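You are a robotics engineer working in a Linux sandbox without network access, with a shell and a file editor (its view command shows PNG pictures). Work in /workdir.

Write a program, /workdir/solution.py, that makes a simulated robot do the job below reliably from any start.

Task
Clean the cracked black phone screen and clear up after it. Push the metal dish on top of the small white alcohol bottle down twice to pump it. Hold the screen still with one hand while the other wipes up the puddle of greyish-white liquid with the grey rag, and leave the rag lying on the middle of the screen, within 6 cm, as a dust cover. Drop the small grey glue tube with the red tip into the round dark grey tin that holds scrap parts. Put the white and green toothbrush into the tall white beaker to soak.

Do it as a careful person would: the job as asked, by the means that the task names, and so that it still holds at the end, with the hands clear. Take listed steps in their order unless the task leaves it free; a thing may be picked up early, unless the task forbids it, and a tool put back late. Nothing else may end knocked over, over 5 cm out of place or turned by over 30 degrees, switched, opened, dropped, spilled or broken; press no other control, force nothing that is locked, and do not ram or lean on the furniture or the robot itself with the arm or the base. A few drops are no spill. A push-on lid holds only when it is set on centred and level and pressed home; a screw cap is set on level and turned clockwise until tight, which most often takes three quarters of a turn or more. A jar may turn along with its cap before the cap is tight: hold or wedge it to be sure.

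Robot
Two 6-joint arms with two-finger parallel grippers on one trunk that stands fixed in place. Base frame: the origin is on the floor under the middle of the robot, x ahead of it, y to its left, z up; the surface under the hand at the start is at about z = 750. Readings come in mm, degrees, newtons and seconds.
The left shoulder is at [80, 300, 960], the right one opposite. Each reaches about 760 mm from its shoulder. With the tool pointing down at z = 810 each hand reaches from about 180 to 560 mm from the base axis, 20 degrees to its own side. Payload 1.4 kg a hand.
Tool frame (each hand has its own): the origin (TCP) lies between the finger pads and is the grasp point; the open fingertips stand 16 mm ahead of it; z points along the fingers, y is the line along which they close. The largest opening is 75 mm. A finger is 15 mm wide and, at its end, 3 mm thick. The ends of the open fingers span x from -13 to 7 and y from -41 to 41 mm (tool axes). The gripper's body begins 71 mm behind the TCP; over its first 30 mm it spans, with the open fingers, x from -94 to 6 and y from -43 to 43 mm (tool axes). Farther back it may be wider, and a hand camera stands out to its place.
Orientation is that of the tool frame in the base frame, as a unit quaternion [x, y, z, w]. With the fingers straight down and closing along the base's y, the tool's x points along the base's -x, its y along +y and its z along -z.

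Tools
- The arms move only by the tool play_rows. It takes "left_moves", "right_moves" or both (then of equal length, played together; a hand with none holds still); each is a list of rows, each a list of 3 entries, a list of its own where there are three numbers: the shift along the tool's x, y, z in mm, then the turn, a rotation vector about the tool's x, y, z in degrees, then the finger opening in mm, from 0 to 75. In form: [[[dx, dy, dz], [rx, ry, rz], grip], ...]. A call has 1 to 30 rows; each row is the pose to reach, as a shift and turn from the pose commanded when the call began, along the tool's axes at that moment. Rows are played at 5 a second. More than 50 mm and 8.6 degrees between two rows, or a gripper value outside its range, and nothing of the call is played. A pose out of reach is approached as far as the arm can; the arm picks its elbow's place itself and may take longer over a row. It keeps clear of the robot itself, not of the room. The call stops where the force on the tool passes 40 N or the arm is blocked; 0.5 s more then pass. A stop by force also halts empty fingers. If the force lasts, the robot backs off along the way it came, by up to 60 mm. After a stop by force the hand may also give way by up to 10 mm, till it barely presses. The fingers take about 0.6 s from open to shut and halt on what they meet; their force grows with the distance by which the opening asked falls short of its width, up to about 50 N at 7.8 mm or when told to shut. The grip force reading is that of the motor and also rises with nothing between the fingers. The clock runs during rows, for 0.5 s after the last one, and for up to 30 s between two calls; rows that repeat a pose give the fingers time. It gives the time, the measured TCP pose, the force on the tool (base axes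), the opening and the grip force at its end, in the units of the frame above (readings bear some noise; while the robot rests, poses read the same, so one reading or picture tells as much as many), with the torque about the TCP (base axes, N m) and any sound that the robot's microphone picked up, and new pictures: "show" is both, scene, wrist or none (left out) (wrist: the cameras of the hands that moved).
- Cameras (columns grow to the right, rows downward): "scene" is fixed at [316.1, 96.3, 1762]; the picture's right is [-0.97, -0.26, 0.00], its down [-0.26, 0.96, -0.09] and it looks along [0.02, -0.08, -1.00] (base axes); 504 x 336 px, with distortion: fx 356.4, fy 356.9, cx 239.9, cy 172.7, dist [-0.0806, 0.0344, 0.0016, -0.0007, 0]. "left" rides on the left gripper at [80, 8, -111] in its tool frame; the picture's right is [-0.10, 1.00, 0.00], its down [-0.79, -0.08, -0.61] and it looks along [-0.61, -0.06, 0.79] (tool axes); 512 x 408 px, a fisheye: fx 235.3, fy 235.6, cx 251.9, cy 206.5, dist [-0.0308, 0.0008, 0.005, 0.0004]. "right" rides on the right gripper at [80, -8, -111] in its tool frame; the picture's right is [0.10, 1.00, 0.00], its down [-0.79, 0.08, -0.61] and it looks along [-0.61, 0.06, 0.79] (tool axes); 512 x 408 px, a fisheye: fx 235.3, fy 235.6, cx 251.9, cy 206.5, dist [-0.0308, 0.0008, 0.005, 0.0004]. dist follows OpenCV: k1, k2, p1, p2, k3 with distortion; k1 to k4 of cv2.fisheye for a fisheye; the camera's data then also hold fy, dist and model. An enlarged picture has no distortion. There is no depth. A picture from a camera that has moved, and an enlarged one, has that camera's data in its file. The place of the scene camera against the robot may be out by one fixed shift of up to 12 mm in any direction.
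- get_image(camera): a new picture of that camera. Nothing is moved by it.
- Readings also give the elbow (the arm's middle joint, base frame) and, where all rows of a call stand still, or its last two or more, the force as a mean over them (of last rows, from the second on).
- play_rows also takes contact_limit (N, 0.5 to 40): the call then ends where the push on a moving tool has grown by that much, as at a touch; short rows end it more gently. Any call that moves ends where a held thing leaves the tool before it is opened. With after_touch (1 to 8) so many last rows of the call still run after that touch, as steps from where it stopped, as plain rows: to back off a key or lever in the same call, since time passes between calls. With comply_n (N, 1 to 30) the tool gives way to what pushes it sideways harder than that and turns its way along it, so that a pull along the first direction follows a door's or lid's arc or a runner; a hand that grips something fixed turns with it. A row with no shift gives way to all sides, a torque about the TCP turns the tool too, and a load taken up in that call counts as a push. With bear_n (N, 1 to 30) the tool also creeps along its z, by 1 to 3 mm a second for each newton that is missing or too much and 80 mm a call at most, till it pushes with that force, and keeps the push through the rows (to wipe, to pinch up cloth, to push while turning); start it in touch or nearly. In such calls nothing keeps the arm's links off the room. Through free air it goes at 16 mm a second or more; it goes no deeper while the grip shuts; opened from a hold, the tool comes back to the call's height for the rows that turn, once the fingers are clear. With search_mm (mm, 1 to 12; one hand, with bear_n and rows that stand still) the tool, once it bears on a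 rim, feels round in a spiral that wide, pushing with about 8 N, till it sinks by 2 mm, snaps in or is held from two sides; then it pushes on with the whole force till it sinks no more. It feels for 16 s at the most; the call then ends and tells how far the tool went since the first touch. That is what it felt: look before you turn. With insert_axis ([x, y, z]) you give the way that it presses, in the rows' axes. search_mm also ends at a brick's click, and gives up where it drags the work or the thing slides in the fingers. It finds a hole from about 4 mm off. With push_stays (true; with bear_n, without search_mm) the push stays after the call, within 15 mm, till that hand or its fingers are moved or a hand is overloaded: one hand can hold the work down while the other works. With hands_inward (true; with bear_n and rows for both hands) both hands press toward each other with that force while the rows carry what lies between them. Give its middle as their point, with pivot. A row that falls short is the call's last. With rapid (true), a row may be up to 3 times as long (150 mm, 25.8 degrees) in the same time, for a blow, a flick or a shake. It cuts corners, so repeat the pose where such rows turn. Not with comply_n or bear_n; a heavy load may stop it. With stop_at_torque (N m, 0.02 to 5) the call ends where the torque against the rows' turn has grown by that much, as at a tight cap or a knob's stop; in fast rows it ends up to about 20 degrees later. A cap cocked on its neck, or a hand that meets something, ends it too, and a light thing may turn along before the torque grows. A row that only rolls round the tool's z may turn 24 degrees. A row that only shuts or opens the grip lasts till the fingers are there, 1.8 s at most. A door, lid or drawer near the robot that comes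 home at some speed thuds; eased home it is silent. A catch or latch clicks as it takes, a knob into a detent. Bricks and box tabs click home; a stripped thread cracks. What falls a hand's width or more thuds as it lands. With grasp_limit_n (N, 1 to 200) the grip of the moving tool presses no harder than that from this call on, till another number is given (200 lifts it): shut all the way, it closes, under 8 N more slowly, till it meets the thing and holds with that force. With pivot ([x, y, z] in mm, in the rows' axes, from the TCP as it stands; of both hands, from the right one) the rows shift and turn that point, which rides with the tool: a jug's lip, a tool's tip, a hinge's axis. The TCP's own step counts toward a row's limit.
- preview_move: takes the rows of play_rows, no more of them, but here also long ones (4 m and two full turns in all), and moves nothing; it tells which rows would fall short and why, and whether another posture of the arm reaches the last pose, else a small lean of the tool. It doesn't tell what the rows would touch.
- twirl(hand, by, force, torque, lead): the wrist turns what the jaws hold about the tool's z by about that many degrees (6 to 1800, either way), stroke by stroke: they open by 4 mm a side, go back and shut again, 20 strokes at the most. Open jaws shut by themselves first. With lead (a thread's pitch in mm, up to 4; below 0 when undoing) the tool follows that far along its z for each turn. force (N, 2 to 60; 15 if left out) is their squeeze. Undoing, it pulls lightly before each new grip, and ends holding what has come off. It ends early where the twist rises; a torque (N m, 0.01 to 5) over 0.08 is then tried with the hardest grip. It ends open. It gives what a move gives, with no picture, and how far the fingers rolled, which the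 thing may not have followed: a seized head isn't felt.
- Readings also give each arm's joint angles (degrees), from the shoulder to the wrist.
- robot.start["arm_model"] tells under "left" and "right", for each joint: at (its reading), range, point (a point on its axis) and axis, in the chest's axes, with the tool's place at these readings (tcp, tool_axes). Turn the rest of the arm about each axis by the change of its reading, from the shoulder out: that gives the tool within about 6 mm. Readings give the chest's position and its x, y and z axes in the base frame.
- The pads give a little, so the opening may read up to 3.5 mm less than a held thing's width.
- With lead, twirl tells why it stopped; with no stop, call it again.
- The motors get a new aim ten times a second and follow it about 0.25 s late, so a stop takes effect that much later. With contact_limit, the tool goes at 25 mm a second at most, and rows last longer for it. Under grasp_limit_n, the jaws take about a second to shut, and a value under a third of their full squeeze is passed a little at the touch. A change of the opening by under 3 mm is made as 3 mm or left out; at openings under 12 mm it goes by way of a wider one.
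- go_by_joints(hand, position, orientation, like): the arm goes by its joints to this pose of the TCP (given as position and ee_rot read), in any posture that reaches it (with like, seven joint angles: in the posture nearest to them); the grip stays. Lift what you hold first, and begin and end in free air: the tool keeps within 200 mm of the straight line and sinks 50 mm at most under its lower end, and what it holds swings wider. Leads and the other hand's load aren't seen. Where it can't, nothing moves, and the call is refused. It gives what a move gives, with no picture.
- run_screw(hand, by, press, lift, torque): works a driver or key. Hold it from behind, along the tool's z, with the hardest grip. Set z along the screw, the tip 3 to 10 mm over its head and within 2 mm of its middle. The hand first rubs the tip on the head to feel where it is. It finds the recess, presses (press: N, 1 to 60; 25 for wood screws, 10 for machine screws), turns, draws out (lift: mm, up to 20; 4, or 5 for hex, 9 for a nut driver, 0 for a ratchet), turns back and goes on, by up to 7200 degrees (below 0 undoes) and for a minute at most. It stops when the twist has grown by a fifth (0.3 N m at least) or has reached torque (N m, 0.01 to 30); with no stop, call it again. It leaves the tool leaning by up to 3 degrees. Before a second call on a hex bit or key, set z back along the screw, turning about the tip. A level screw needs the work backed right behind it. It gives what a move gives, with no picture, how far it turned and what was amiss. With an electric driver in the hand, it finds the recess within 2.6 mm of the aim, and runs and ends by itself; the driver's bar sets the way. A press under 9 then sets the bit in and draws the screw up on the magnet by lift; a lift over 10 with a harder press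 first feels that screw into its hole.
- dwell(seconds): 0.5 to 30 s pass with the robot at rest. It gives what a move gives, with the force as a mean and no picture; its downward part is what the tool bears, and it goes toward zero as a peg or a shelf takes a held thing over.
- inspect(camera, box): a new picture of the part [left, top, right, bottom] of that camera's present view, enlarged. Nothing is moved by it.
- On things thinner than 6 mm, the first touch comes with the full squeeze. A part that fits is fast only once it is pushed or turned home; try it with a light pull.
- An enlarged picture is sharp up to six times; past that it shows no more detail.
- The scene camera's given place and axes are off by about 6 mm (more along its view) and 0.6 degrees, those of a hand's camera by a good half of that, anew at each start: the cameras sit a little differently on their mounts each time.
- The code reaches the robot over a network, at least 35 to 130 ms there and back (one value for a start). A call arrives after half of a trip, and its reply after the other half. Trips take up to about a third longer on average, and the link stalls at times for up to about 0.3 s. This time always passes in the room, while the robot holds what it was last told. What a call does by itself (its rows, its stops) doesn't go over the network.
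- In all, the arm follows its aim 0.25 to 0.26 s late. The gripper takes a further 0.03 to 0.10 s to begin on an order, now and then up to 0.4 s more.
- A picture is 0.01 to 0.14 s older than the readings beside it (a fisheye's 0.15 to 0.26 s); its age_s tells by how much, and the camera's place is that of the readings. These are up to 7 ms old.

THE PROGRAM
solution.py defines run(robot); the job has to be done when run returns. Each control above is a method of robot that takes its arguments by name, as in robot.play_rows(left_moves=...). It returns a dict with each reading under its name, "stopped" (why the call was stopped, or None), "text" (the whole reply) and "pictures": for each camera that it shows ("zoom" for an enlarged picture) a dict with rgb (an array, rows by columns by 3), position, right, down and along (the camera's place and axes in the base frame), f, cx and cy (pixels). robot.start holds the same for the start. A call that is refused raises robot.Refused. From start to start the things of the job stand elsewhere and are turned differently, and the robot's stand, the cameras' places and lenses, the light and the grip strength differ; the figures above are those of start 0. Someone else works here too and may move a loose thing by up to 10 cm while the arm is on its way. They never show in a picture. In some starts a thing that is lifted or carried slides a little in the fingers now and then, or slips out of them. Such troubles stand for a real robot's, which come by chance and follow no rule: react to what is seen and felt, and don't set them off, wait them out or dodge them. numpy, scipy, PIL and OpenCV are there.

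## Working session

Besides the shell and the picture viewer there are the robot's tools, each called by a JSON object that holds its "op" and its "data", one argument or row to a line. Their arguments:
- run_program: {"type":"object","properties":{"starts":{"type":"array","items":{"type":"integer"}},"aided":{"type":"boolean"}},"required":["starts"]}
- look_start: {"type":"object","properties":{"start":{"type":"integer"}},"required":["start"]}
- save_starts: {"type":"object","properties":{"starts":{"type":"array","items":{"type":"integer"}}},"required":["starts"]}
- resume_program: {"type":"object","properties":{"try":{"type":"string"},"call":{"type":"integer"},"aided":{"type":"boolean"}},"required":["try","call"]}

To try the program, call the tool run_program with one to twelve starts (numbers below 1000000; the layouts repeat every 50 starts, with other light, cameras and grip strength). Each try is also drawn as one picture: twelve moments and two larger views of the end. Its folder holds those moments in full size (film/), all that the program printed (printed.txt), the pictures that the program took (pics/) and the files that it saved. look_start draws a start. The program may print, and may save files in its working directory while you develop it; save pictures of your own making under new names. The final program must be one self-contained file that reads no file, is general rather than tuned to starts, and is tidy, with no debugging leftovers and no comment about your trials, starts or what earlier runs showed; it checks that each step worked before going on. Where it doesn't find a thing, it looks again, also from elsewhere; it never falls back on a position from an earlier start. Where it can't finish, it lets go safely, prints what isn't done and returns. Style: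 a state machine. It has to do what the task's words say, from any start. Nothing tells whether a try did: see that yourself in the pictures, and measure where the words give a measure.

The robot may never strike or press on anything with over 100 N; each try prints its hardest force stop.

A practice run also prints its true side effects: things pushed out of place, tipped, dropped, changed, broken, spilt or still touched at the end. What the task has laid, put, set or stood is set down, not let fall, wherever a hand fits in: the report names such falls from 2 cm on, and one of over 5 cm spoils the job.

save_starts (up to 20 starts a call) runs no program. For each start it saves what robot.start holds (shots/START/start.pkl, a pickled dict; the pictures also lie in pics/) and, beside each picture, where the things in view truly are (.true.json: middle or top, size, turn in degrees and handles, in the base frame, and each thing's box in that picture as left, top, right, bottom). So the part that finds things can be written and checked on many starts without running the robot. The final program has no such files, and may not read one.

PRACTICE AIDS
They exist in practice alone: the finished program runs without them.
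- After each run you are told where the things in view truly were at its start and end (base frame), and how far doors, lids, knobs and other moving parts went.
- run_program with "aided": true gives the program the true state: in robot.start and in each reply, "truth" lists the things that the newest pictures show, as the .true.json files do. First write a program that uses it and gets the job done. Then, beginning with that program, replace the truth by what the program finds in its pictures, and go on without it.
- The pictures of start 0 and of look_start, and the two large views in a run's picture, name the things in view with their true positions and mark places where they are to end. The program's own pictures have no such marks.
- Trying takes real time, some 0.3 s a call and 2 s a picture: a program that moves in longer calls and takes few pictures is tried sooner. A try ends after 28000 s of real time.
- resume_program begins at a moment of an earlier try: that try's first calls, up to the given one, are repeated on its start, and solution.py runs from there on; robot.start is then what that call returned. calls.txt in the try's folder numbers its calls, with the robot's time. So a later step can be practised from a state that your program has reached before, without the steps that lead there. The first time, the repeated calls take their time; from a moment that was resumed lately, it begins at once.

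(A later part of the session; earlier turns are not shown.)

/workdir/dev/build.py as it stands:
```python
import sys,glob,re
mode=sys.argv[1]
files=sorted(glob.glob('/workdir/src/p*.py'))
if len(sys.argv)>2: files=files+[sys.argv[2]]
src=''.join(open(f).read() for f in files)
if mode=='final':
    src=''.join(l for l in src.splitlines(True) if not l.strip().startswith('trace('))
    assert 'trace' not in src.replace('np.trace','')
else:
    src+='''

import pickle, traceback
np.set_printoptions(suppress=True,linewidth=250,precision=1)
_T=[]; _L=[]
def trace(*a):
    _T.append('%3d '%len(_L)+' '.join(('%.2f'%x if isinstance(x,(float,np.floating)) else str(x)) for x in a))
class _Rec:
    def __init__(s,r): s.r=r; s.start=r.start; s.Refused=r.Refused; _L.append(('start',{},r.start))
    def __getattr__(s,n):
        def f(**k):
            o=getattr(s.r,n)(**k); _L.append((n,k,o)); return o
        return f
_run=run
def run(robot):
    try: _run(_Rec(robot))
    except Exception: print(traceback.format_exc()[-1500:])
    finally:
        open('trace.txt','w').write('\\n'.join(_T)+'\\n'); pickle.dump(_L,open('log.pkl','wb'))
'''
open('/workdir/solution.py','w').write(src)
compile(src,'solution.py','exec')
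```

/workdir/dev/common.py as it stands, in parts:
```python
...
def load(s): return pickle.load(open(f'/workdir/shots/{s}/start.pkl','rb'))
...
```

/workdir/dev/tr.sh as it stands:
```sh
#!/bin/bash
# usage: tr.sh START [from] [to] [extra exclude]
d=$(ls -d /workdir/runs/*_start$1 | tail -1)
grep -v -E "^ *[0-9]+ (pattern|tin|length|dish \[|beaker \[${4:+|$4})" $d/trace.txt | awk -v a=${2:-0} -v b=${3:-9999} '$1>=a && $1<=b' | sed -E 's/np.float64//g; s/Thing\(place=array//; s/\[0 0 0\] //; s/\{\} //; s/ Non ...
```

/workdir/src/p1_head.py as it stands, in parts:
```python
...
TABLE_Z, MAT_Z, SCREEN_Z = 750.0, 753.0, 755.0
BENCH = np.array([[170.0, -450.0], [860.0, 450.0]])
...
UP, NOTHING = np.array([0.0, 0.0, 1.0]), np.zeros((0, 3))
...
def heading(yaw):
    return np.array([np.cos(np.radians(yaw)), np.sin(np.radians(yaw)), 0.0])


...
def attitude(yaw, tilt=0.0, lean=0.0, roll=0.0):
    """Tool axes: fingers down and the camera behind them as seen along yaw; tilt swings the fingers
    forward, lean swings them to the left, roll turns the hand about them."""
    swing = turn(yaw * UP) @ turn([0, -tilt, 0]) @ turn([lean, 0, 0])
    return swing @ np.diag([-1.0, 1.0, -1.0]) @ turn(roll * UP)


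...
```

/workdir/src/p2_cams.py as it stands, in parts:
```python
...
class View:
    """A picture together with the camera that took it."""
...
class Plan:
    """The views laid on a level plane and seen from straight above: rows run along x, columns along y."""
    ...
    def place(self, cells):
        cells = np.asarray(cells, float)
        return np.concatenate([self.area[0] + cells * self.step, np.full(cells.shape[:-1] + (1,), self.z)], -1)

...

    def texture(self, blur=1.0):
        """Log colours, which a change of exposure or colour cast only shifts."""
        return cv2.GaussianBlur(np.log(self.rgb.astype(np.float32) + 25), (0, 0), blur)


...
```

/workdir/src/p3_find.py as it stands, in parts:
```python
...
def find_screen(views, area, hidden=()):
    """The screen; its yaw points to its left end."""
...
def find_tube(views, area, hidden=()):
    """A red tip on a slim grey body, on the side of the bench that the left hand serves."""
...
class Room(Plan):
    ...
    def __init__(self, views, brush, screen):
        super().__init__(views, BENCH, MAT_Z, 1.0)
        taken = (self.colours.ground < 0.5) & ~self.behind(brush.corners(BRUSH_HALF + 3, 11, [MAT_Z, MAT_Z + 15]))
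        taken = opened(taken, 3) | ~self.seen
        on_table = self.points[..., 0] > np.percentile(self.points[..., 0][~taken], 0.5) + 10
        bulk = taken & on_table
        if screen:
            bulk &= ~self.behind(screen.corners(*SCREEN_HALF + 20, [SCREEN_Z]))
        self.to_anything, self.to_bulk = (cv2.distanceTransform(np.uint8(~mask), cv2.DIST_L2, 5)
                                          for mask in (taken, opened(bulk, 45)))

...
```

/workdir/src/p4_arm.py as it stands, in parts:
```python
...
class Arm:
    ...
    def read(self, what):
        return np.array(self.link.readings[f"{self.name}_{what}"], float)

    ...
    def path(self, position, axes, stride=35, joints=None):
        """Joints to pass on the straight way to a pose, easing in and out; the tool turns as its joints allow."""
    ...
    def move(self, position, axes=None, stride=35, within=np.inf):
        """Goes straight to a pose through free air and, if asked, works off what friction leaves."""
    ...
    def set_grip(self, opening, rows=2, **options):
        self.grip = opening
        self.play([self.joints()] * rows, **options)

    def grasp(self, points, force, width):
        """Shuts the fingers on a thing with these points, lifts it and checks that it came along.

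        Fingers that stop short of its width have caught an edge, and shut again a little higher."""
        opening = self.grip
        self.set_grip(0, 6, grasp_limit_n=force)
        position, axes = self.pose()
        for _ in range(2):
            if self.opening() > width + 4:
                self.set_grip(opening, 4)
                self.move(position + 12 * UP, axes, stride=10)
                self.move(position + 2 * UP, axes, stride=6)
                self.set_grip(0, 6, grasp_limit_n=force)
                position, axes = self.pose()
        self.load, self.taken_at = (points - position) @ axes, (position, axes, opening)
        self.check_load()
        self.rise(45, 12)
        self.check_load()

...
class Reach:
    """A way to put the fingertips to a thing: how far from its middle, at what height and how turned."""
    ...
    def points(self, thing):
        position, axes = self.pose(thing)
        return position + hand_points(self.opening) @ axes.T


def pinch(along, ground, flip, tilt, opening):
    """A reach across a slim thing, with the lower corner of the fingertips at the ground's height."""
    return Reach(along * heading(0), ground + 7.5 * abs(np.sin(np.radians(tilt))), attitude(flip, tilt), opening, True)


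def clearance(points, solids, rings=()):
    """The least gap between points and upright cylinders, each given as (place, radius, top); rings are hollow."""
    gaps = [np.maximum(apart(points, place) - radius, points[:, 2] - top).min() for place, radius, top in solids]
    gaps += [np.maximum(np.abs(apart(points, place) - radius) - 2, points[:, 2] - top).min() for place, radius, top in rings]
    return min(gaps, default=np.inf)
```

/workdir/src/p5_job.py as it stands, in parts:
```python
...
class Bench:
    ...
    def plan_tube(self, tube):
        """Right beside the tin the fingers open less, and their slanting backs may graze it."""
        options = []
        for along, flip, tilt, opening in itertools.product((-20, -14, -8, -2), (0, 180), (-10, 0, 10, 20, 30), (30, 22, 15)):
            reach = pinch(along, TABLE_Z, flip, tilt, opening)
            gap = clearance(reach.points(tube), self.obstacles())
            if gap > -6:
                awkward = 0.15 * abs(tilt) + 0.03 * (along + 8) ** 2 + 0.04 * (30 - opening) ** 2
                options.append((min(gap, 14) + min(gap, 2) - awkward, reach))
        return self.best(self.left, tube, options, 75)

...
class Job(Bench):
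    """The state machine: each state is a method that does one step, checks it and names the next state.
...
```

```bash
cd /workdir/dev; ./tr.sh 29 76 95 | cut -c1-170
```

```text
 76 play left 3 tips [254.4 175. 762.1] miss [-0.3 -0.7 0.1] F [-0.8 -0.1 -1.6] w 30.00 t162.00
 77 play left 6 tips [253. 177.1 751.9] miss [-1.8 1.2 3.8] F [-2.2 0.9 7.7] w 29.80 t163.90
 78 play left 6 {'grasp_limit_n': 15} tips [254.9 177.2 752.] miss [1.8 0.1 0.1] F [-0.4 -0.9 7.3] w 22.80 t186.60
 79 play left 4 tips [251.9 176.9 752.2] miss [-2.8 -0.3 0.3] F [-1.1 -1.6 8.8] w 29.60 t188.00
 80 play left 4 tips [256.3 176. 760.8] miss [1.4 -1.1 -3.2] F [0. -1. -2.2] w 29.80 t189.40
 81 play left 4 tips [253.7 178.3 752.1] miss [-1.2 1. -1.9] F [-0.4 0.3 3.6] w 29.80 t190.90
 82 play left 6 {'grasp_limit_n': 15} tips [253.6 178.1 752.3] miss [-0.1 -0.2 0.1] F [1.6 -3.2 3.] w 19.90 t198.20
 83 play left 4 tips [249.1 177.4 752.6] miss [-4.4 -0.8 0.4] F [-1.6 -1.4 4.3] w 29.60 t199.90
 84 play left 4 tips [257.3 177.4 763.5] miss [3.8 -0.6 -0.7] F [-1. -0.9 -3.7] w 29.80 t201.30
 85 play left 5 tips [256.4 178.1 753.6] miss [2.6 0.1 -0.7] F [1.6 0.4 2.6] w 29.80 t202.90
 86 play left 6 {'grasp_limit_n': 15} tips [253.2 180.2 752.5] miss [-3.1 1.9 -1.1] F [0. -0.9 1.6] w 18.80 t209.60
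 87 play left 9 tips [255.4 179.4 797.3] miss [2.1 -0.7 -0.2] F [0. -0.5 -2.5] w 0.00 t212.10
 87 TROUBLE the left hand is empty
 87 STATE recover
 88 play left 6 tips [255.5 179.6 843.9] miss [0.2 0.1 1.6] F [-2.5 1.8 -3.1] w 0.00 t213.90
 88 travel left [300. 325. 1080.] levels 1 gap 58.72
 89 play left 26 tips [307.3 323.8 1070.2] miss [-2.1 -1.3 3.2] F [-1.2 0. -5.2] w 0.00 t219.80
 89 STATE choose
 89 STATE take_tube
 94 spot tin ([344., 195., 785.]), yaw=0.0)
 94 within red 0.00
```

```bash
cd /workdir/dev; ./tr.sh 29 95 125 | cut -c1-170
```

```text
 99 spot beaker ([510., 30., 866.]), yaw=0.0)
 99 spot tube ([253.2, 182.7, 754.]), yaw=(100.4))
 99 best 16.00 (array([-8., -0., -0.]), 30, array([40. , 21.8, 134.8, 22.8, 88.3, -33.6]))
 99 travel left [254.6 174.8 841.] levels 1 gap 39.98
100 play left 26 tips [256.4 175.4 825.8] miss [1.7 0.6 0.8] F [-1.4 2.4 -0.3] w 30.00 t228.10
101 learn left [256.3 175.4 841.8] sd [1.2 1.3 1.6 0.4 0.3 0.3] -> [0.5 0.3 0.1 0.1 -0. 0.] [0.5 0.8 1.2 0.4 0.2 0.2]
101 spot tube ([253.3, 184.1, 754.]), yaw=(100.2))
101 spot tin ([345., 197., 785.]), yaw=0.0)
102 play left 6 tips [254.7 176.5 779.6] miss [-0. 0.3 -0.4] F [-0.4 0.6 1.6] w 30.00 t230.50
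103 learn left [254.7 176.5 795.6] sd [1.2 1.3 1.4 0.4 0.3 0.3] -> [-0.4 0.2 -0.2 0.1 -0. 0.] [0.5 0.8 1.3 0.4 0.2 0.2]
103 spot tube ([253.2, 184. , 754.]), yaw=(100.4))
103 spot tin ([345., 197., 785.]), yaw=0.0)
104 play left 5 tips [254.7 177.5 761.3] miss [0.1 1.3 -0.8] F [-0.3 0.3 1.9] w 30.00 t232.60
105 play left 6 tips [253.2 177.3 751.8] miss [-1.4 1.1 3.7] F [-2.2 0.6 6.4] w 29.80 t234.60
106 play left 6 {'grasp_limit_n': 15} tips [254.4 177.4 752.] miss [1.1 0.1 0.2] F [-2.1 1.5 7.5] w 23.40 t241.20
107 play left 4 tips [251.8 177.6 752.1] miss [-2.5 0.2 0.2] F [-1.3 -0.1 7.4] w 30.20 t242.70
108 play left 4 tips [255.9 173.3 761.1] miss [1.6 -3.9 -2.8] F [1.1 -0.2 -3.] w 30.20 t244.10
109 play left 5 tips [254.7 178. 752.2] miss [0.2 0.6 -1.8] F [-0.5 0.2 2.2] w 30.20 t245.70
110 play left 6 {'grasp_limit_n': 15} tips [253. 178.6 752.4] miss [-1.6 0.6 0.2] F [-2. 1. 2.8] w 18.40 t252.40
111 play left 4 tips [249.7 178.1 752.6] miss [-3.2 -0.5 0.2] F [-0.9 -2.3 3.5] w 30.20 t253.80
112 play left 4 tips [257.5 177.5 765.4] miss [4.5 -1. 1.] F [-0.9 0.7 -2.6] w 30.20 t255.30
113 play left 6 tips [254.4 178.8 754.] miss [1.3 0.2 -0.4] F [-0.6 0.5 2.1] w 30.20 t257.10
114 play left 6 {'grasp_limit_n': 15} tips [254.4 178.6 753.1] miss [-0. -0.2 -0.9] F [0.1 0. 1.7] w 6.50 t260.60
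115 play left 9 tips [257.1 177.7 799.] miss [2.7 -0.8 0.9] F [-0.6 -0.6 -4.1] w 6.50 t263.00
115 STATE drop_tube
115 best 30.00 (array([4. , -1.3, -0.5]), 18, array([20.1, 32.4, 110.1, 37.4, 88.6, 6.2]))
115 travel left [349. 195.6 861.4] levels 2 gap 38.59
116 play left 4 tips [257.2 176.2 824.6] miss [0. -1.4 0.7] F [-0.6 -0.1 -2.4] w 6.50 t264.40
117 play left 18 tips [349.1 195.4 846.8] miss [0.1 -0.3 1.4] F [-3.5 0.6 -1.2] w 6.50 t268.70
118 learn left [349.1 195.2 862.8] sd [1.8 1.7 1.6 0.4 0.4 0.3] -> [0.7 -1.4 1.2 0. -0.3 -0.] [0.6 0.6 0.8 0.1 0.2 0.1]
118 spot tin ([345., 196., 785.]), yaw=0.0)
119 play left 6 tips [347.9 195.6 802.8] miss [-1. 0.8 0.4] F [-3.6 1.1 1.1] w 6.50 t271.60
120 learn left [347.9 195.4 818.8] sd [1.2 1.1 1.1 0.2 0.3 0.2] -> [0.4 0.1 0.4 -0. -0.1 0.] [0.5 0.6 0.8 0.1 0.2 0.2]
120 spot tin ([345., 196., 785.]), yaw=0.0)
121 play left 4 tips [350.3 192.9 794.8] miss [1.3 -1.7 0.5] F [0.9 0. 2.9] w 6.50 t273.80
122 play left 7 tips [349.5 195.9 769.5] miss [0.5 1.1 -1.] F [-3.7 0.4 2.3] w 6.50 t275.90
123 play left 4 tips [348.6 195.5 769.2] miss [-0.9 -0.4 -0.3] F [-1.8 0. 1.7] w 18.40 t277.30
124 play left 8 tips [349.8 195.9 844.4] miss [1.2 0.5 0.2] F [-0.3 -0.6 -2.] w 18.40 t279.60
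125 learn left [349.7 195.8 860.4] sd [1.2 1.1 1.2 0.2 0.3 0.2] -> [-0.6 -0.1 -0.6 0. 0.1 0.] [0.6 0.5 0.7 0.1 0.2 0.1]
125 spot tin ([345., 196., 785.]), yaw=0.0)
125 within red 24.96
125 STATE tick_off
125 STATE choose
125 STATE take_brush
125 STATE tick_off
125 STATE choose
125 STATE review
125 travel left [300. 325. 1080.] levels 1 gap 58.63
```

```bash
cd /workdir/src; python3 - <<'E'
p='p4_arm.py'; s=open(p).read()
s=s.replace("self.move(position + 2 * UP, axes, stride=6)\n                self.set_grip(0","self.move(position + 3 * UP, axes, stride=6)\n                self.set_grip(0")
old=s[s.index("def pinch("):s.index("def clearance(")]
new='''def pinch(along, ground, flip, tilt, opening, lean=0.0):
    """A reach across a slim thing, with the lower corner of the fingertips at the ground's height."""
    corner = np.abs(np.sin(np.radians([tilt, lean]))) @ [7.5, opening / 3]
    return Reach(along * heading(0), ground + corner, attitude(flip, tilt, lean), opening, True)


'''
s=s.replace(old,new); open(p,'w').write(s)

p='p2_cams.py'; s=open(p).read()
old='''    def texture(self, blur=1.0):'''
new='''    def front(self):
        """The x of the bench's front edge."""
        return np.percentile(self.points[self.seen & (self.colours.ground > 0.5), 0], 0.5)

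    def texture(self, blur=1.0):'''
s=s.replace(old,new); open(p,'w').write(s)

p='p3_find.py'; s=open(p).read()
old='''        on_table = self.points[..., 0] > np.percentile(self.points[..., 0][~taken], 0.5) + 10
        bulk = taken & on_table
'''
new='''        bulk = taken & (self.points[..., 0] > self.front() + 10)
'''
assert old in s
s=s.replace(old,new); open(p,'w').write(s)

p='p5_job.py'; s=open(p).read()
old='''        """Right beside the tin the fingers open less, and their slanting backs may graze it."""
        options = []
'''
new='''        """Right beside the tin the fingers open less, and their slanting backs may graze it.

        At the bench's edge the hand leans, so that the outer finger closes above that edge."""
        options, lean = [], -10 * (tube.place[0] < self.charts[1].front() + 30)
'''
assert old in s
s=s.replace(old,new)
s=s.replace("reach = pinch(along, TABLE_Z, flip, tilt, opening)","reach = pinch(along, TABLE_Z, flip, tilt, opening, lean * heading(tube.yaw + flip + 90)[0])")
open(p,'w').write(s)
E
cd ../dev; cat lib.py | head -60; cat common.py | head -40
```

```text
from common import *
import glob
TR=[]
def trace(*a): TR.append(a)
for f in sorted(glob.glob('/workdir/src/p*.py')): exec(compile(open(f).read(),f,'exec'))
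np.set_printoptions(suppress=True,linewidth=220,precision=1)
def fmt(a): return ' '.join(('%.2f'%x if isinstance(x,(float,np.floating)) else str(x)) for x in a)
import pickle, json, numpy as np, cv2, glob, os
from PIL import Image
def load(s): return pickle.load(open(f'/workdir/shots/{s}/start.pkl','rb'))
def truth(s):
    out={}
    for c in ['scene','left','right']:
        for t in json.load(open(f'/workdir/shots/{s}/pics/000_{c}.true.json'))['things']:
            out.setdefault(t['name'],t)
    return out
def save(name,rgb): Image.fromarray(np.ascontiguousarray(rgb)).save(f'/workdir/view/{name}.png')
def grid(ims,cols):
    h=max(i.shape[0] for i in ims); w=max(i.shape[1] for i in ims)
    rows=(len(ims)+cols-1)//cols
    o=np.zeros((rows*h,cols*w,3),np.uint8)
    for k,i in enumerate(ims):
        o[k//cols*h:k//cols*h+i.shape[0],k%cols*w:k%cols*w+i.shape[1]]=i
    return o
def project(cam,P):
    P=np.asarray(P,float); d=P-np.asarray(cam['position'],float)
    x=d@np.asarray(cam['right']); y=d@np.asarray(cam['down']); z=d@np.asarray(cam['along'])
    m=cam.get('model'); k=cam.get('dist')
    if m=='fisheye':
        r=np.hypot(x,y)+1e-9; th=np.arctan2(r,z); t2=th*th
        td=th*(1+t2*(k[0]+t2*(k[1]+t2*(k[2]+t2*k[3]))))
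        u=x/r*td; v=y/r*td
    else:
        u=x/z; v=y/z
        if m=='radial':
            r2=u*u+v*v; g=1+r2*(k[0]+r2*(k[1]+r2*k[4]))
            u,v=u*g+2*k[2]*u*v+k[3]*(r2+2*u*u), v*g+k[2]*(r2+2*v*v)+2*k[3]*u*v
    return np.stack([cam['cx']+cam['f']*u,cam['cy']+cam.get('fy',cam['f'])*v],-1)
def ortho(cam,x0,x1,y0,y1,z,res):
    xs=np.arange(x1,x0,-res); ys=np.arange(y1,y0,-res)
    X,Y=np.meshgrid(xs,ys,indexing='ij')
    uv=project(cam,np.stack([X,Y,np.full_like(X,z)],-1)).astype(np.float32)
    return cv2.remap(cam['rgb'],uv[...,0],uv[...,1],cv2.INTER_CUBIC)
def scatter(x,y,c=None,xr=None,yr=None,size=(260,220),title=''):
    w,h=size; im=np.full((h,w,3),255,np.uint8); x=np.asarray(x,float); y=np.asarray(y,float)
    xr=xr or (x.min(),x.max()); yr=yr or (y.min(),y.max())
    X=lambda v:int(8+(v-xr[0])/(xr[1]-xr[0]+1e-9)*(w-16)); Y=lambda v:int(h-8-(v-yr[0])/(yr[1]-yr[0]+1e-9)*(h-16))
```

```bash
cd /workdir/dev; cat replay.py; ls ../shots | tr '\n' ' '; cat > edge.py <<'E'
from lib import *
import sys
for d in sorted(glob.glob('/workdir/runs/01[3-9]_*')+glob.glob('/workdir/runs/020_*')):
    if not os.path.exists(d+'/log.pkl'): continue
    L=pickle.load(open(d+'/log.pkl','rb'))
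    views=[]
    for n,k,o in L[1:]:
        if n=='get_image' and k['camera']=='scene' and not views: views.append(View(o['pictures']['scene']))
        elif n=='inspect': views.append(View(o['pictures']['zoom']))
        elif views: break
    p=Plan(views,BENCH,MAT_Z,1.25)
    s=find_screen(views,BENCH); t=find_tube(views,BENCH)
    print(os.path.basename(d), round(p.front()), 'screen-front',round(s.place[0]-p.front()), 'tube-front', t and round(t.place[0]-p.front()), t and round(t.yaw), flush=True)
E
timeout 500 python3 edge.py
```

```text
# usage: replay.py RUNDIR regex [stop]  -- runs the present code on logged replies till the calls differ
from lib import *
import sys,re,traceback
class Diverged(BaseException): pass
class Rb:
    class Refused(Exception): pass
    def __init__(s,L,stop): s.L=L; s.i=1; s.start=L[0][2]; s.stop=stop
    def __getattr__(s,n):
        def f(**k):
            if s.i>=min(len(s.L),s.stop): raise Diverged('end')
            m,a,o=s.L[s.i]
            if m!=n or a.get('camera')!=k.get('camera') or ('left_moves' in a)!=('left_moves' in k): raise Diverged(f'{s.i}: {n} vs {m}')
            s.i+=1; return o
        return f
def replay(d,pat,stop=9999):
    global trace
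    rb=Rb(pickle.load(open(d+'/log.pkl','rb')),stop); out=[]
    import lib
    lib.trace=lambda *a: out.append('%d '%rb.i+fmt(a))
    try: job=Job(rb); job.work()
    except Diverged as e: out.append(f'DIVERGED {e}')
    for l in out:
        if re.search(pat+'|DIVERGED',l): print(re.sub(r' +',' ',l.replace('np.float64','').replace('Thing(place=array','').replace(', size=(0.0, 0.0))',''))[:200])
    return job
if __name__=='__main__': replay(sys.argv[1],sys.argv[2],int(sys.argv[3]) if len(sys.argv)>3 else 9999)
0 1 10 11 12 13 14 15 16 17 18 19 2 20 21 22 23 24 25 26 27 28 29 3 4 5 6 7 8 9 013_start1 299 screen-front 48 tube-front 113 162
013_start13 336 screen-front 50 tube-front 35 66
013_start4 311 screen-front 52 tube-front 44 338
013_start5 259 screen-front 48 tube-front 25 117
014_start13 336 screen-front 50 tube-front 35 66
014_start15 359 screen-front 50 tube-front 36 191
014_start22 246 screen-front 48 tube-front 134 296
014_start25 308 screen-front 50 tube-front 75 208
014_start56 245 screen-front 49 tube-front 68 178
014_start57 306 screen-front 49 tube-front 24 48
015_start56 245 screen-front 49 tube-front 68 178
015_start58 236 screen-front 49 tube-front 99 131
015_start61 308 screen-front 49 tube-front 92 201
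015_start64 301 screen-front 49 tube-front 93 194
015_start66 229 screen-front 48 tube-front 81 16
015_start67 252 screen-front 49 tube-front 60 304
016_start22 246 screen-front 48 tube-front 134 296
016_start5 259 screen-front 48 tube-front 25 116
016_start56 245 screen-front 49 tube-front 68 178
016_start58 236 screen-front 49 tube-front 99 131
016_start66 229 screen-front 49 tube-front 81 16
016_start67 252 screen-front 49 tube-front 60 304
017_start66 229 screen-front 49 tube-front 81 16
018_start66 229 screen-front 49 tube-front 81 16
019_start11 305 screen-front 49 tube-front 92 201
019_start14 294 screen-front 50 tube-front 91 194
019_start16 241 screen-front 49 tube-front 85 16
019_start17 258 screen-front 48 tube-front 61 303
019_start18 248 screen-front 48 tube-front 26 125
019_start19 302 screen-front 49 tube-front 21 36
019_start7 311 screen-front 50 tube-front 26 49
019_start8 248 screen-front 47 tube-front 96 131
020_start20 291 screen-front 50 tube-front 28 40
020_start21 299 screen-front 51 tube-front 36 280
020_start23 292 screen-front 49 tube-front 44 197
020_start24 282 screen-front 51 tube-front 58 358
020_start26 299 screen-front 49 tube-front 81 -4
020_start27 248 screen-front 49 tube-front 33 89
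020_start28 251 screen-front 48 tube-front 40 274
020_start29 244 screen-front 48 tube-front 10 101
```

```bash
cd /workdir/dev; cat > only_tube.py <<'E'

Job.PARTS = {k: v for k, v in Job.PARTS.items() if k in ("survey", "take_tube", "review")}
E
python3 build.py dev only_tube.py
```

```text
(no output)
```

{"op": "run_program", "data": {
  "starts": [29,79,129,69,55]
}}

```text
start 29: the program ran to its end; ended at 57 s after 33 calls; force stops 0; side effects: none; picture: runs/022_start29/film.png
truly, at the start (base frame, mm): alcohol dish middle [625.0, 25.0, 843.0], slid to -0.0 (shut 0.0, open 7.0); grey cleaning rag middle [283.0, -199.0, 767.0], its own corners [[252.0, -185.0, 762.0], [267.0, -173.0, 756.0], [258.0, -184.0, 756.0], [260.0, -199.0, 755.0]], 30% lying open; cracked phone screen middle [297.0, -87.0, 754.0], turned -93.0 degrees; small glue tube middle [259.0, 172.0, 754.0], turned -79.0 degrees; scrap tin middle [350.0, 185.0, 768.0], turned -90.0 degrees; cleaning brush middle [408.0, -224.0, 761.0], turned 45.0 degrees; waste water beaker middle [515.0, 20.0, 811.0], turned -90.0 degrees; flux syringe middle [380.0, -317.0, 759.0], turned 26.0 degrees; flux brush middle [402.0, -294.0, 756.0], turned 26.0 degrees; cross precision screwdriver middle [387.0, -290.0, 759.0], turned 26.0 degrees; steel probe middle [398.0, -274.0, 755.0], turned 18.0 degrees; nylon pry stick middle [402.0, -260.0, 754.0], turned 26.0 degrees; tweezer leaf middle [339.0, -279.0, 757.0], turned to -0.0 degrees (shut 0.0, open 3.0); black tweezers middle [337.0, -282.0, 754.0], turned -132.0 degrees; dead camera module middle [350.0, 202.0, 757.0], turned -90.0 degrees; phone circuit board middle [475.0, -224.0, 754.0], turned -92.0 degrees
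truly, at the end (base frame, mm): alcohol dish middle [625.0, 25.0, 843.0], slid to -0.0 (shut 0.0, open 7.0); grey cleaning rag middle [283.0, -199.0, 767.0], its own corners [[252.0, -185.0, 762.0], [267.0, -173.0, 756.0], [258.0, -184.0, 756.0], [260.0, -199.0, 755.0]], 30% lying open; cracked phone screen middle [297.0, -87.0, 754.0], turned -93.0 degrees; small glue tube middle [347.0, 189.0, 763.0], turned -19.0 degrees; scrap tin middle [350.0, 185.0, 768.0], turned -90.0 degrees; cleaning brush middle [408.0, -224.0, 761.0], turned 45.0 degrees; waste water beaker middle [515.0, 20.0, 811.0], turned -90.0 degrees; microscope head middle [417.0, 470.0, 961.0], slid to 30.0 (shut 0.0, open 30.0); focus knob middle [472.0, 438.0, 962.0], turned to 269.8 degrees (shut 0.0, open 270.0); heat switch middle [300.0, -475.0, 811.0], turned to -9.0 degrees (shut -9.0, open 9.0); vacuum switch middle [300.0, -505.0, 811.0], turned to -9.0 degrees (shut -9.0, open 9.0); tweezer leaf middle [339.0, -279.0, 757.0], turned to -0.0 degrees (shut 0.0, open 3.0); cross precision screwdriver middle [387.0, -290.0, 759.0], turned 26.0 degrees; flux syringe middle [380.0, -317.0, 759.0], turned 26.0 degrees; black tweezers middle [337.0, -282.0, 754.0], turned -132.0 degrees; flux brush middle [402.0, -294.0, 756.0], turned 26.0 degrees
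truly, parts that move: alcohol dish slides from 0 (shut) to 7 (open) mm: -0 at the start, -0 to -0 on the way, -0 at the end; tweezer leaf turns from 0 (shut) to 3 (open) degrees: -0 at the start, -0 to -0 on the way, -0 at the end; microscope head slides from 0 (shut) to 30 (open) mm: 30 at the start, 30 to 30 on the way, 30 at the end; focus knob turns from 0 (shut) to 270 (open) degrees: 269.8 at the start, 269.8 to 269.8 on the way, 269.8 at the end; heat switch turns from -9 (shut) to 9 (open) degrees: -9 at the start, -9 to -9 on the way, -9 at the end; vacuum switch turns from -9 (shut) to 9 (open) degrees: -9 at the start, -9 to -9 on the way, -9 at the end; flip phone lid turns from 0 (shut) to 160 (open) degrees: -0 at the start, -0 to -0 on the way, -0 at the end
The job is done.

start 79: the program ran to its end; ended at 56 s after 35 calls; force stops 0; side effects: none; picture: runs/022_start79/film.png
truly, at the start (base frame, mm): alcohol dish middle [625.0, 25.0, 843.0], slid to -0.0 (shut 0.0, open 7.0); grey cleaning rag middle [283.0, -199.0, 767.0], its own corners [[252.0, -185.0, 762.0], [267.0, -173.0, 756.0], [258.0, -184.0, 756.0], [260.0, -199.0, 755.0]], 30% lying open; cracked phone screen middle [297.0, -87.0, 754.0], turned -93.0 degrees; small glue tube middle [259.0, 172.0, 754.0], turned -79.0 degrees; scrap tin middle [350.0, 185.0, 768.0], turned -90.0 degrees; cleaning brush middle [408.0, -224.0, 761.0], turned 45.0 degrees; waste water beaker middle [515.0, 20.0, 811.0], turned -90.0 degrees; flux syringe middle [380.0, -317.0, 759.0], turned 26.0 degrees; flux brush middle [402.0, -294.0, 756.0], turned 26.0 degrees; cross precision screwdriver middle [387.0, -290.0, 759.0], turned 26.0 degrees; steel probe middle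 [398.0, -274.0, 755.0], turned 18.0 degrees; nylon pry stick middle [402.0, -260.0, 754.0], turned 26.0 degrees; tweezer leaf middle [339.0, -279.0, 757.0], turned to -0.0 degrees (shut 0.0, open 3.0); black tweezers middle [337.0, -282.0, 754.0], turned -132.0 degrees; dead camera module middle [350.0, 202.0, 757.0], turned -90.0 degrees; phone circuit board middle [475.0, -224.0, 754.0], turned -92.0 degrees
truly, at the end (base frame, mm): alcohol dish middle [625.0, 25.0, 843.0], slid to -0.0 (shut 0.0, open 7.0); grey cleaning rag middle [283.0, -199.0, 767.0], its own corners [[252.0, -185.0, 762.0], [267.0, -173.0, 756.0], [258.0, -184.0, 756.0], [260.0, -199.0, 755.0]], 30% lying open; cracked phone screen middle [297.0, -87.0, 754.0], turned -93.0 degrees; small glue tube middle [344.0, 182.0, 761.0], turned -21.0 degrees; scrap tin middle [350.0, 185.0, 768.0], turned -90.0 degrees; cleaning brush middle [408.0, -224.0, 761.0], turned 45.0 degrees; waste water beaker middle [515.0, 20.0, 811.0], turned -90.0 degrees; microscope head middle [417.0, 470.0, 961.0], slid to 30.0 (shut 0.0, open 30.0); focus knob middle [472.0, 438.0, 962.0], turned to 269.8 degrees (shut 0.0, open 270.0); heat switch middle [300.0, -475.0, 811.0], turned to -9.0 degrees (shut -9.0, open 9.0); vacuum switch middle [300.0, -505.0, 811.0], turned to -9.0 degrees (shut -9.0, open 9.0); tweezer leaf middle [339.0, -279.0, 757.0], turned to -0.0 degrees (shut 0.0, open 3.0); cross precision screwdriver middle [387.0, -290.0, 759.0], turned 26.0 degrees; flux syringe middle [380.0, -317.0, 759.0], turned 26.0 degrees; black tweezers middle [337.0, -282.0, 754.0], turned -132.0 degrees; video microscope middle [403.0, 426.0, 893.0], turned -90.0 degrees
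truly, parts that move: alcohol dish slides from 0 (shut) to 7 (open) mm: -0 at the start, -0 to -0 on the way, -0 at the end; tweezer leaf turns from 0 (shut) to 3 (open) degrees: -0 at the start, -0 to -0 on the way, -0 at the end; microscope head slides from 0 (shut) to 30 (open) mm: 30 at the start, 30 to 30 on the way, 30 at the end; focus knob turns from 0 (shut) to 270 (open) degrees: 269.8 at the start, 269.8 to 269.8 on the way, 269.8 at the end; heat switch turns from -9 (shut) to 9 (open) degrees: -9 at the start, -9 to -9 on the way, -9 at the end; vacuum switch turns from -9 (shut) to 9 (open) degrees: -9 at the start, -9 to -9 on the way, -9 at the end; flip phone lid turns from 0 (shut) to 160 (open) degrees: -0 at the start, -0 to -0 on the way, -0 at the end
The job is done.

start 129: the program ran to its end; ended at 55 s after 32 calls; force stops 0; side effects: none; picture: runs/022_start129/film.png
truly, at the start (base frame, mm): alcohol dish middle [625.0, 25.0, 843.0], slid to -0.0 (shut 0.0, open 7.0); grey cleaning rag middle [283.0, -199.0, 767.0], its own corners [[252.0, -185.0, 762.0], [267.0, -173.0, 756.0], [258.0, -184.0, 756.0], [260.0, -199.0, 755.0]], 30% lying open; cracked phone screen middle [297.0, -87.0, 754.0], turned -93.0 degrees; small glue tube middle [259.0, 172.0, 754.0], turned -79.0 degrees; scrap tin middle [350.0, 185.0, 768.0], turned -90.0 degrees; cleaning brush middle [408.0, -224.0, 761.0], turned 45.0 degrees; waste water beaker middle [515.0, 20.0, 811.0], turned -90.0 degrees; flux syringe middle [380.0, -317.0, 759.0], turned 26.0 degrees; flux brush middle [402.0, -294.0, 756.0], turned 26.0 degrees; cross precision screwdriver middle [387.0, -290.0, 759.0], turned 26.0 degrees; steel probe middle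 [398.0, -274.0, 755.0], turned 18.0 degrees; nylon pry stick middle [402.0, -260.0, 754.0], turned 26.0 degrees; tweezer leaf middle [339.0, -279.0, 757.0], turned to -0.0 degrees (shut 0.0, open 3.0); black tweezers middle [337.0, -282.0, 754.0], turned -132.0 degrees; dead camera module middle [350.0, 202.0, 757.0], turned -90.0 degrees; phone circuit board middle [475.0, -224.0, 754.0], turned -92.0 degrees
truly, at the end (base frame, mm): alcohol dish middle [625.0, 25.0, 843.0], slid to -0.0 (shut 0.0, open 7.0); grey cleaning rag middle [283.0, -199.0, 767.0], its own corners [[252.0, -185.0, 762.0], [267.0, -173.0, 756.0], [258.0, -184.0, 756.0], [260.0, -199.0, 755.0]], 30% lying open; cracked phone screen middle [297.0, -87.0, 754.0], turned -93.0 degrees; small glue tube middle [348.0, 188.0, 763.0], turned -18.0 degrees; scrap tin middle [352.0, 186.0, 768.0], turned -89.0 degrees; cleaning brush middle [408.0, -224.0, 761.0], turned 45.0 degrees; waste water beaker middle [515.0, 20.0, 811.0], turned -90.0 degrees; microscope head middle [417.0, 470.0, 961.0], slid to 30.0 (shut 0.0, open 30.0); focus knob middle [472.0, 438.0, 962.0], turned to 269.8 degrees (shut 0.0, open 270.0); heat switch middle [300.0, -475.0, 811.0], turned to -9.0 degrees (shut -9.0, open 9.0); vacuum switch middle [300.0, -505.0, 811.0], turned to -9.0 degrees (shut -9.0, open 9.0); tweezer leaf middle [339.0, -279.0, 757.0], turned to -0.0 degrees (shut 0.0, open 3.0); cross precision screwdriver middle [387.0, -290.0, 759.0], turned 26.0 degrees; flux syringe middle [380.0, -317.0, 759.0], turned 26.0 degrees; black tweezers middle [337.0, -282.0, 754.0], turned -132.0 degrees; flux brush middle [402.0, -294.0, 756.0], turned 26.0 degrees
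truly, parts that move: alcohol dish slides from 0 (shut) to 7 (open) mm: -0 at the start, -0 to -0 on the way, -0 at the end; tweezer leaf turns from 0 (shut) to 3 (open) degrees: -0 at the start, -0 to -0 on the way, -0 at the end; microscope head slides from 0 (shut) to 30 (open) mm: 30 at the start, 30 to 30 on the way, 30 at the end; focus knob turns from 0 (shut) to 270 (open) degrees: 269.8 at the start, 269.8 to 269.8 on the way, 269.8 at the end; heat switch turns from -9 (shut) to 9 (open) degrees: -9 at the start, -9 to -9 on the way, -9 at the end; vacuum switch turns from -9 (shut) to 9 (open) degrees: -9 at the start, -9 to -9 on the way, -9 at the end; flip phone lid turns from 0 (shut) to 160 (open) degrees: -0 at the start, -0 to -0 on the way, -0 at the end
The job is done.

start 69: the program ran to its end; ended at 64 s after 38 calls; force stops 0; side effects: none; picture: runs/022_start69/film.png
truly, at the start (base frame, mm): alcohol dish middle [675.0, 25.0, 843.0], slid to -0.0 (shut 0.0, open 7.0); grey cleaning rag middle [333.0, -199.0, 767.0], its own corners [[302.0, -185.0, 762.0], [317.0, -173.0, 756.0], [308.0, -184.0, 756.0], [310.0, -199.0, 755.0]], 30% lying open; cracked phone screen middle [347.0, -87.0, 754.0], turned -93.0 degrees; small glue tube middle [322.0, 162.0, 754.0], turned -145.0 degrees; scrap tin middle [400.0, 185.0, 768.0], turned -90.0 degrees; cleaning brush middle [458.0, -224.0, 761.0], turned 45.0 degrees; waste water beaker middle [565.0, 20.0, 811.0], turned -90.0 degrees; cross precision screwdriver middle [437.0, -290.0, 759.0], turned 26.0 degrees; tweezer leaf middle [389.0, -279.0, 757.0], turned to -0.0 degrees (shut 0.0, open 3.0); flux syringe middle [430.0, -317.0, 759.0], turned 26.0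 degrees; black tweezers middle [387.0, -282.0, 754.0], turned -132.0 degrees; flux brush middle [452.0, -294.0, 756.0], turned 26.0 degrees; steel probe middle [448.0, -274.0, 755.0], turned 18.0 degrees; nylon pry stick middle [452.0, -260.0, 754.0], turned 26.0 degrees; dead camera module middle [400.0, 202.0, 757.0], turned -90.0 degrees; dead camera module middle [408.0, 185.0, 757.0], turned -70.0 degrees
truly, at the end (base frame, mm): alcohol dish middle [675.0, 25.0, 843.0], slid to -0.0 (shut 0.0, open 7.0); grey cleaning rag middle [333.0, -199.0, 767.0], its own corners [[302.0, -185.0, 762.0], [317.0, -173.0, 756.0], [308.0, -184.0, 756.0], [310.0, -199.0, 755.0]], 30% lying open; cracked phone screen middle [347.0, -87.0, 754.0], turned -93.0 degrees; small glue tube middle [402.0, 195.0, 763.0], turned -16.0 degrees; scrap tin middle [400.0, 185.0, 768.0], turned -90.0 degrees; cleaning brush middle [458.0, -224.0, 761.0], turned 45.0 degrees; waste water beaker middle [565.0, 20.0, 811.0], turned -90.0 degrees; microscope head middle [467.0, 470.0, 961.0], slid to 30.0 (shut 0.0, open 30.0); focus knob middle [522.0, 438.0, 962.0], turned to 269.8 degrees (shut 0.0, open 270.0); heat switch middle [350.0, -475.0, 811.0], turned to -9.0 degrees (shut -9.0, open 9.0); vacuum switch middle [350.0, -505.0, 811.0], turned to -9.0 degrees (shut -9.0, open 9.0); tweezer leaf middle [389.0, -279.0, 757.0], turned to -0.0 degrees (shut 0.0, open 3.0); dead camera module middle [400.0, 203.0, 757.0], turned -90.0 degrees; cross precision screwdriver middle [437.0, -290.0, 759.0], turned 26.0 degrees; black tweezers middle [387.0, -282.0, 754.0], turned -132.0 degrees; flux syringe middle [430.0, -317.0, 759.0], turned 26.0 degrees
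truly, parts that move: alcohol dish slides from 0 (shut) to 7 (open) mm: -0 at the start, -0 to -0 on the way, -0 at the end; tweezer leaf turns from 0 (shut) to 3 (open) degrees: -0 at the start, -0 to -0 on the way, -0 at the end; heat switch turns from -9 (shut) to 9 (open) degrees: -9 at the start, -9 to -9 on the way, -9 at the end; microscope head slides from 0 (shut) to 30 (open) mm: 30 at the start, 30 to 30 on the way, 30 at the end; focus knob turns from 0 (shut) to 270 (open) degrees: 269.8 at the start, 269.8 to 269.8 on the way, 269.8 at the end; vacuum switch turns from -9 (shut) to 9 (open) degrees: -9 at the start, -9 to -9 on the way, -9 at the end; flip phone lid turns from 0 (shut) to 160 (open) degrees: -0 at the start, -0 to -0 on the way, -0 at the end
The job is done.

start 55: the program ran to its end; ended at 55 s after 38 calls; force stops 0; side effects: none; picture: runs/022_start55/film.png
truly, at the start (base frame, mm): alcohol dish middle [625.0, 125.0, 843.0], slid to -0.0 (shut 0.0, open 7.0); grey cleaning rag middle [283.0, -99.0, 767.0], its own corners [[252.0, -85.0, 762.0], [267.0, -73.0, 756.0], [258.0, -84.0, 756.0], [260.0, -99.0, 755.0]], 30% lying open; cracked phone screen middle [297.0, 13.0, 754.0], turned -93.0 degrees; small glue tube middle [275.0, 238.0, 754.0], turned -64.0 degrees; scrap tin middle [350.0, 285.0, 768.0], turned -90.0 degrees; cleaning brush middle [408.0, -124.0, 761.0], turned 45.0 degrees; waste water beaker middle [515.0, 120.0, 811.0], turned -90.0 degrees; dead camera module middle [358.0, 285.0, 757.0], turned -70.0 degrees; dead camera module middle [350.0, 302.0, 757.0], turned -90.0 degrees; dead camera module middle [350.0, 268.0, 757.0], turned -50.0 degrees; heat switch middle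 [300.0, -375.0, 811.0], turned to -9.0 degrees (shut -9.0, open 9.0); flux syringe middle [380.0, -217.0, 759.0], turned 26.0 degrees; double wipe sachet middle [438.0, 231.0, 751.0], turned -74.0 degrees; star precision screwdriver middle [500.0, -295.0, 755.0], turned -6.0 degrees; flip phone lid middle [496.0, 282.0, 764.0], turned to -0.0 degrees (shut 0.0, open 160.0); vacuum switch middle [300.0, -405.0, 811.0], turned to -9.0 degrees (shut -9.0, open 9.0)
truly, at the end (base frame, mm): alcohol dish middle [625.0, 125.0, 843.0], slid to -0.0 (shut 0.0, open 7.0); grey cleaning rag middle [283.0, -99.0, 767.0], its own corners [[252.0, -85.0, 762.0], [267.0, -73.0, 756.0], [258.0, -84.0, 756.0], [260.0, -99.0, 755.0]], 30% lying open; cracked phone screen middle [297.0, 13.0, 754.0], turned -93.0 degrees; small glue tube middle [346.0, 292.0, 761.0], turned 5.0 degrees; scrap tin middle [350.0, 285.0, 768.0], turned -90.0 degrees; cleaning brush middle [408.0, -124.0, 761.0], turned 45.0 degrees; waste water beaker middle [515.0, 120.0, 811.0], turned -90.0 degrees; heat switch middle [300.0, -375.0, 811.0], turned to -9.0 degrees (shut -9.0, open 9.0); vacuum switch middle [300.0, -405.0, 811.0], turned to -9.0 degrees (shut -9.0, open 9.0); focus knob middle [472.0, 538.0, 962.0], turned to 269.8 degrees (shut 0.0, open 270.0); microscope head middle [417.0, 570.0, 961.0], slid to 30.0 (shut 0.0, open 30.0); dead camera module middle [350.0, 302.0, 757.0], turned -90.0 degrees; dead camera module middle [358.0, 285.0, 757.0], turned -70.0 degrees; dead camera module middle [350.0, 268.0, 757.0], turned -50.0 degrees; heated screen separator middle [362.0, -455.0, 790.0], turned -90.0 degrees; temperature dial middle [299.0, -525.0, 818.0], turned to -0.0 degrees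 (shut 0.0, open 270.0)
truly, parts that move: alcohol dish slides from 0 (shut) to 7 (open) mm: -0 at the start, -0 to -0 on the way, -0 at the end; heat switch turns from -9 (shut) to 9 (open) degrees: -9 at the start, -9 to -9 on the way, -9 at the end; flip phone lid turns from 0 (shut) to 160 (open) degrees: -0 at the start, -0 to -0 on the way, -0 at the end; vacuum switch turns from -9 (shut) to 9 (open) degrees: -9 at the start, -9 to -9 on the way, -9 at the end; microscope head slides from 0 (shut) to 30 (open) mm: 30 at the start, 30 to 30 on the way, 30 at the end; focus knob turns from 0 (shut) to 270 (open) degrees: 269.8 at the start, 269.8 to 269.8 on the way, 269.8 at the end; temperature dial turns from 0 (shut) to 270 (open) degrees: -0 at the start, -0 to -0 on the way, -0 at the end
The job is done.
```

```bash
cd /workdir/runs; for d in 022_*; do echo $d; grep -E -B1 "grasp_limit|TROUBLE" $d/trace.txt | sed -E 's/  +/ /g' | cut -c1-170; done
```

```text
022_start129
 14 play left 6 [0 0 0] {} tips [254.9 173.6 753.8] miss [-0.3 0. 4.1] F [-2. 1.4 6.7] w 30.30 None 26.50
 15 play left 6 [0 0 0] {'grasp_limit_n': 15} tips [260.4 172.2 751.9] miss [ 5.2 -1.4 -2. ] F [-1.7 1.1 3.6] w 6.30 None 29.70
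022_start29
 16 play left 6 [0 0 0] {} tips [254.7 176.7 754.6] miss [-1.6 0.8 4.9] F [-3.1 1.5 8.5] w 29.60 None 29.20
 17 play left 6 [0 0 0] {'grasp_limit_n': 15} tips [259.5 175.5 752.4] miss [ 4.5 -1.2 -2.3] F [0.6 0.7 6.7] w 6.10 None 32.70
022_start55
 17 play left 7 [0 0 0] {} tips [262.6 245.3 753.9] miss [-1.7 1.1 4.4] F [-1.7 0.3 9. ] w 30.30 None 26.30
 18 play left 6 [0 0 0] {'grasp_limit_n': 15} tips [268.7 245.9 752.2] miss [ 5.8 0.5 -1.5] F [-0.5 1.2 7.3] w 6.50 None 29.50
022_start69
 18 play left 6 [0 0 0] {} tips [316.4 160.2 752.6] miss [-1.2 0.2 3.7] F [-1.7 1.6 6.6] w 30.00 None 32.60
 19 play left 6 [0 0 0] {'grasp_limit_n': 15} tips [322.7 154.7 751.3] miss [ 5.9 -5.3 -1. ] F [ 0.5 -0.5 4.3] w 6.20 None 35.80
022_start79
 16 play left 6 [0 0 0] {} tips [267.6 146.5 752.4] miss [-1.3 0.6 2.7] F [-1.8 1.3 5.5] w 30.20 None 27.30
 17 play left 6 [0 0 0] {'grasp_limit_n': 15} tips [271.8 145.4 750.5] miss [ 4. -1. -2.] F [-1.9 0.4 4.7] w 6.30 None 30.60
```

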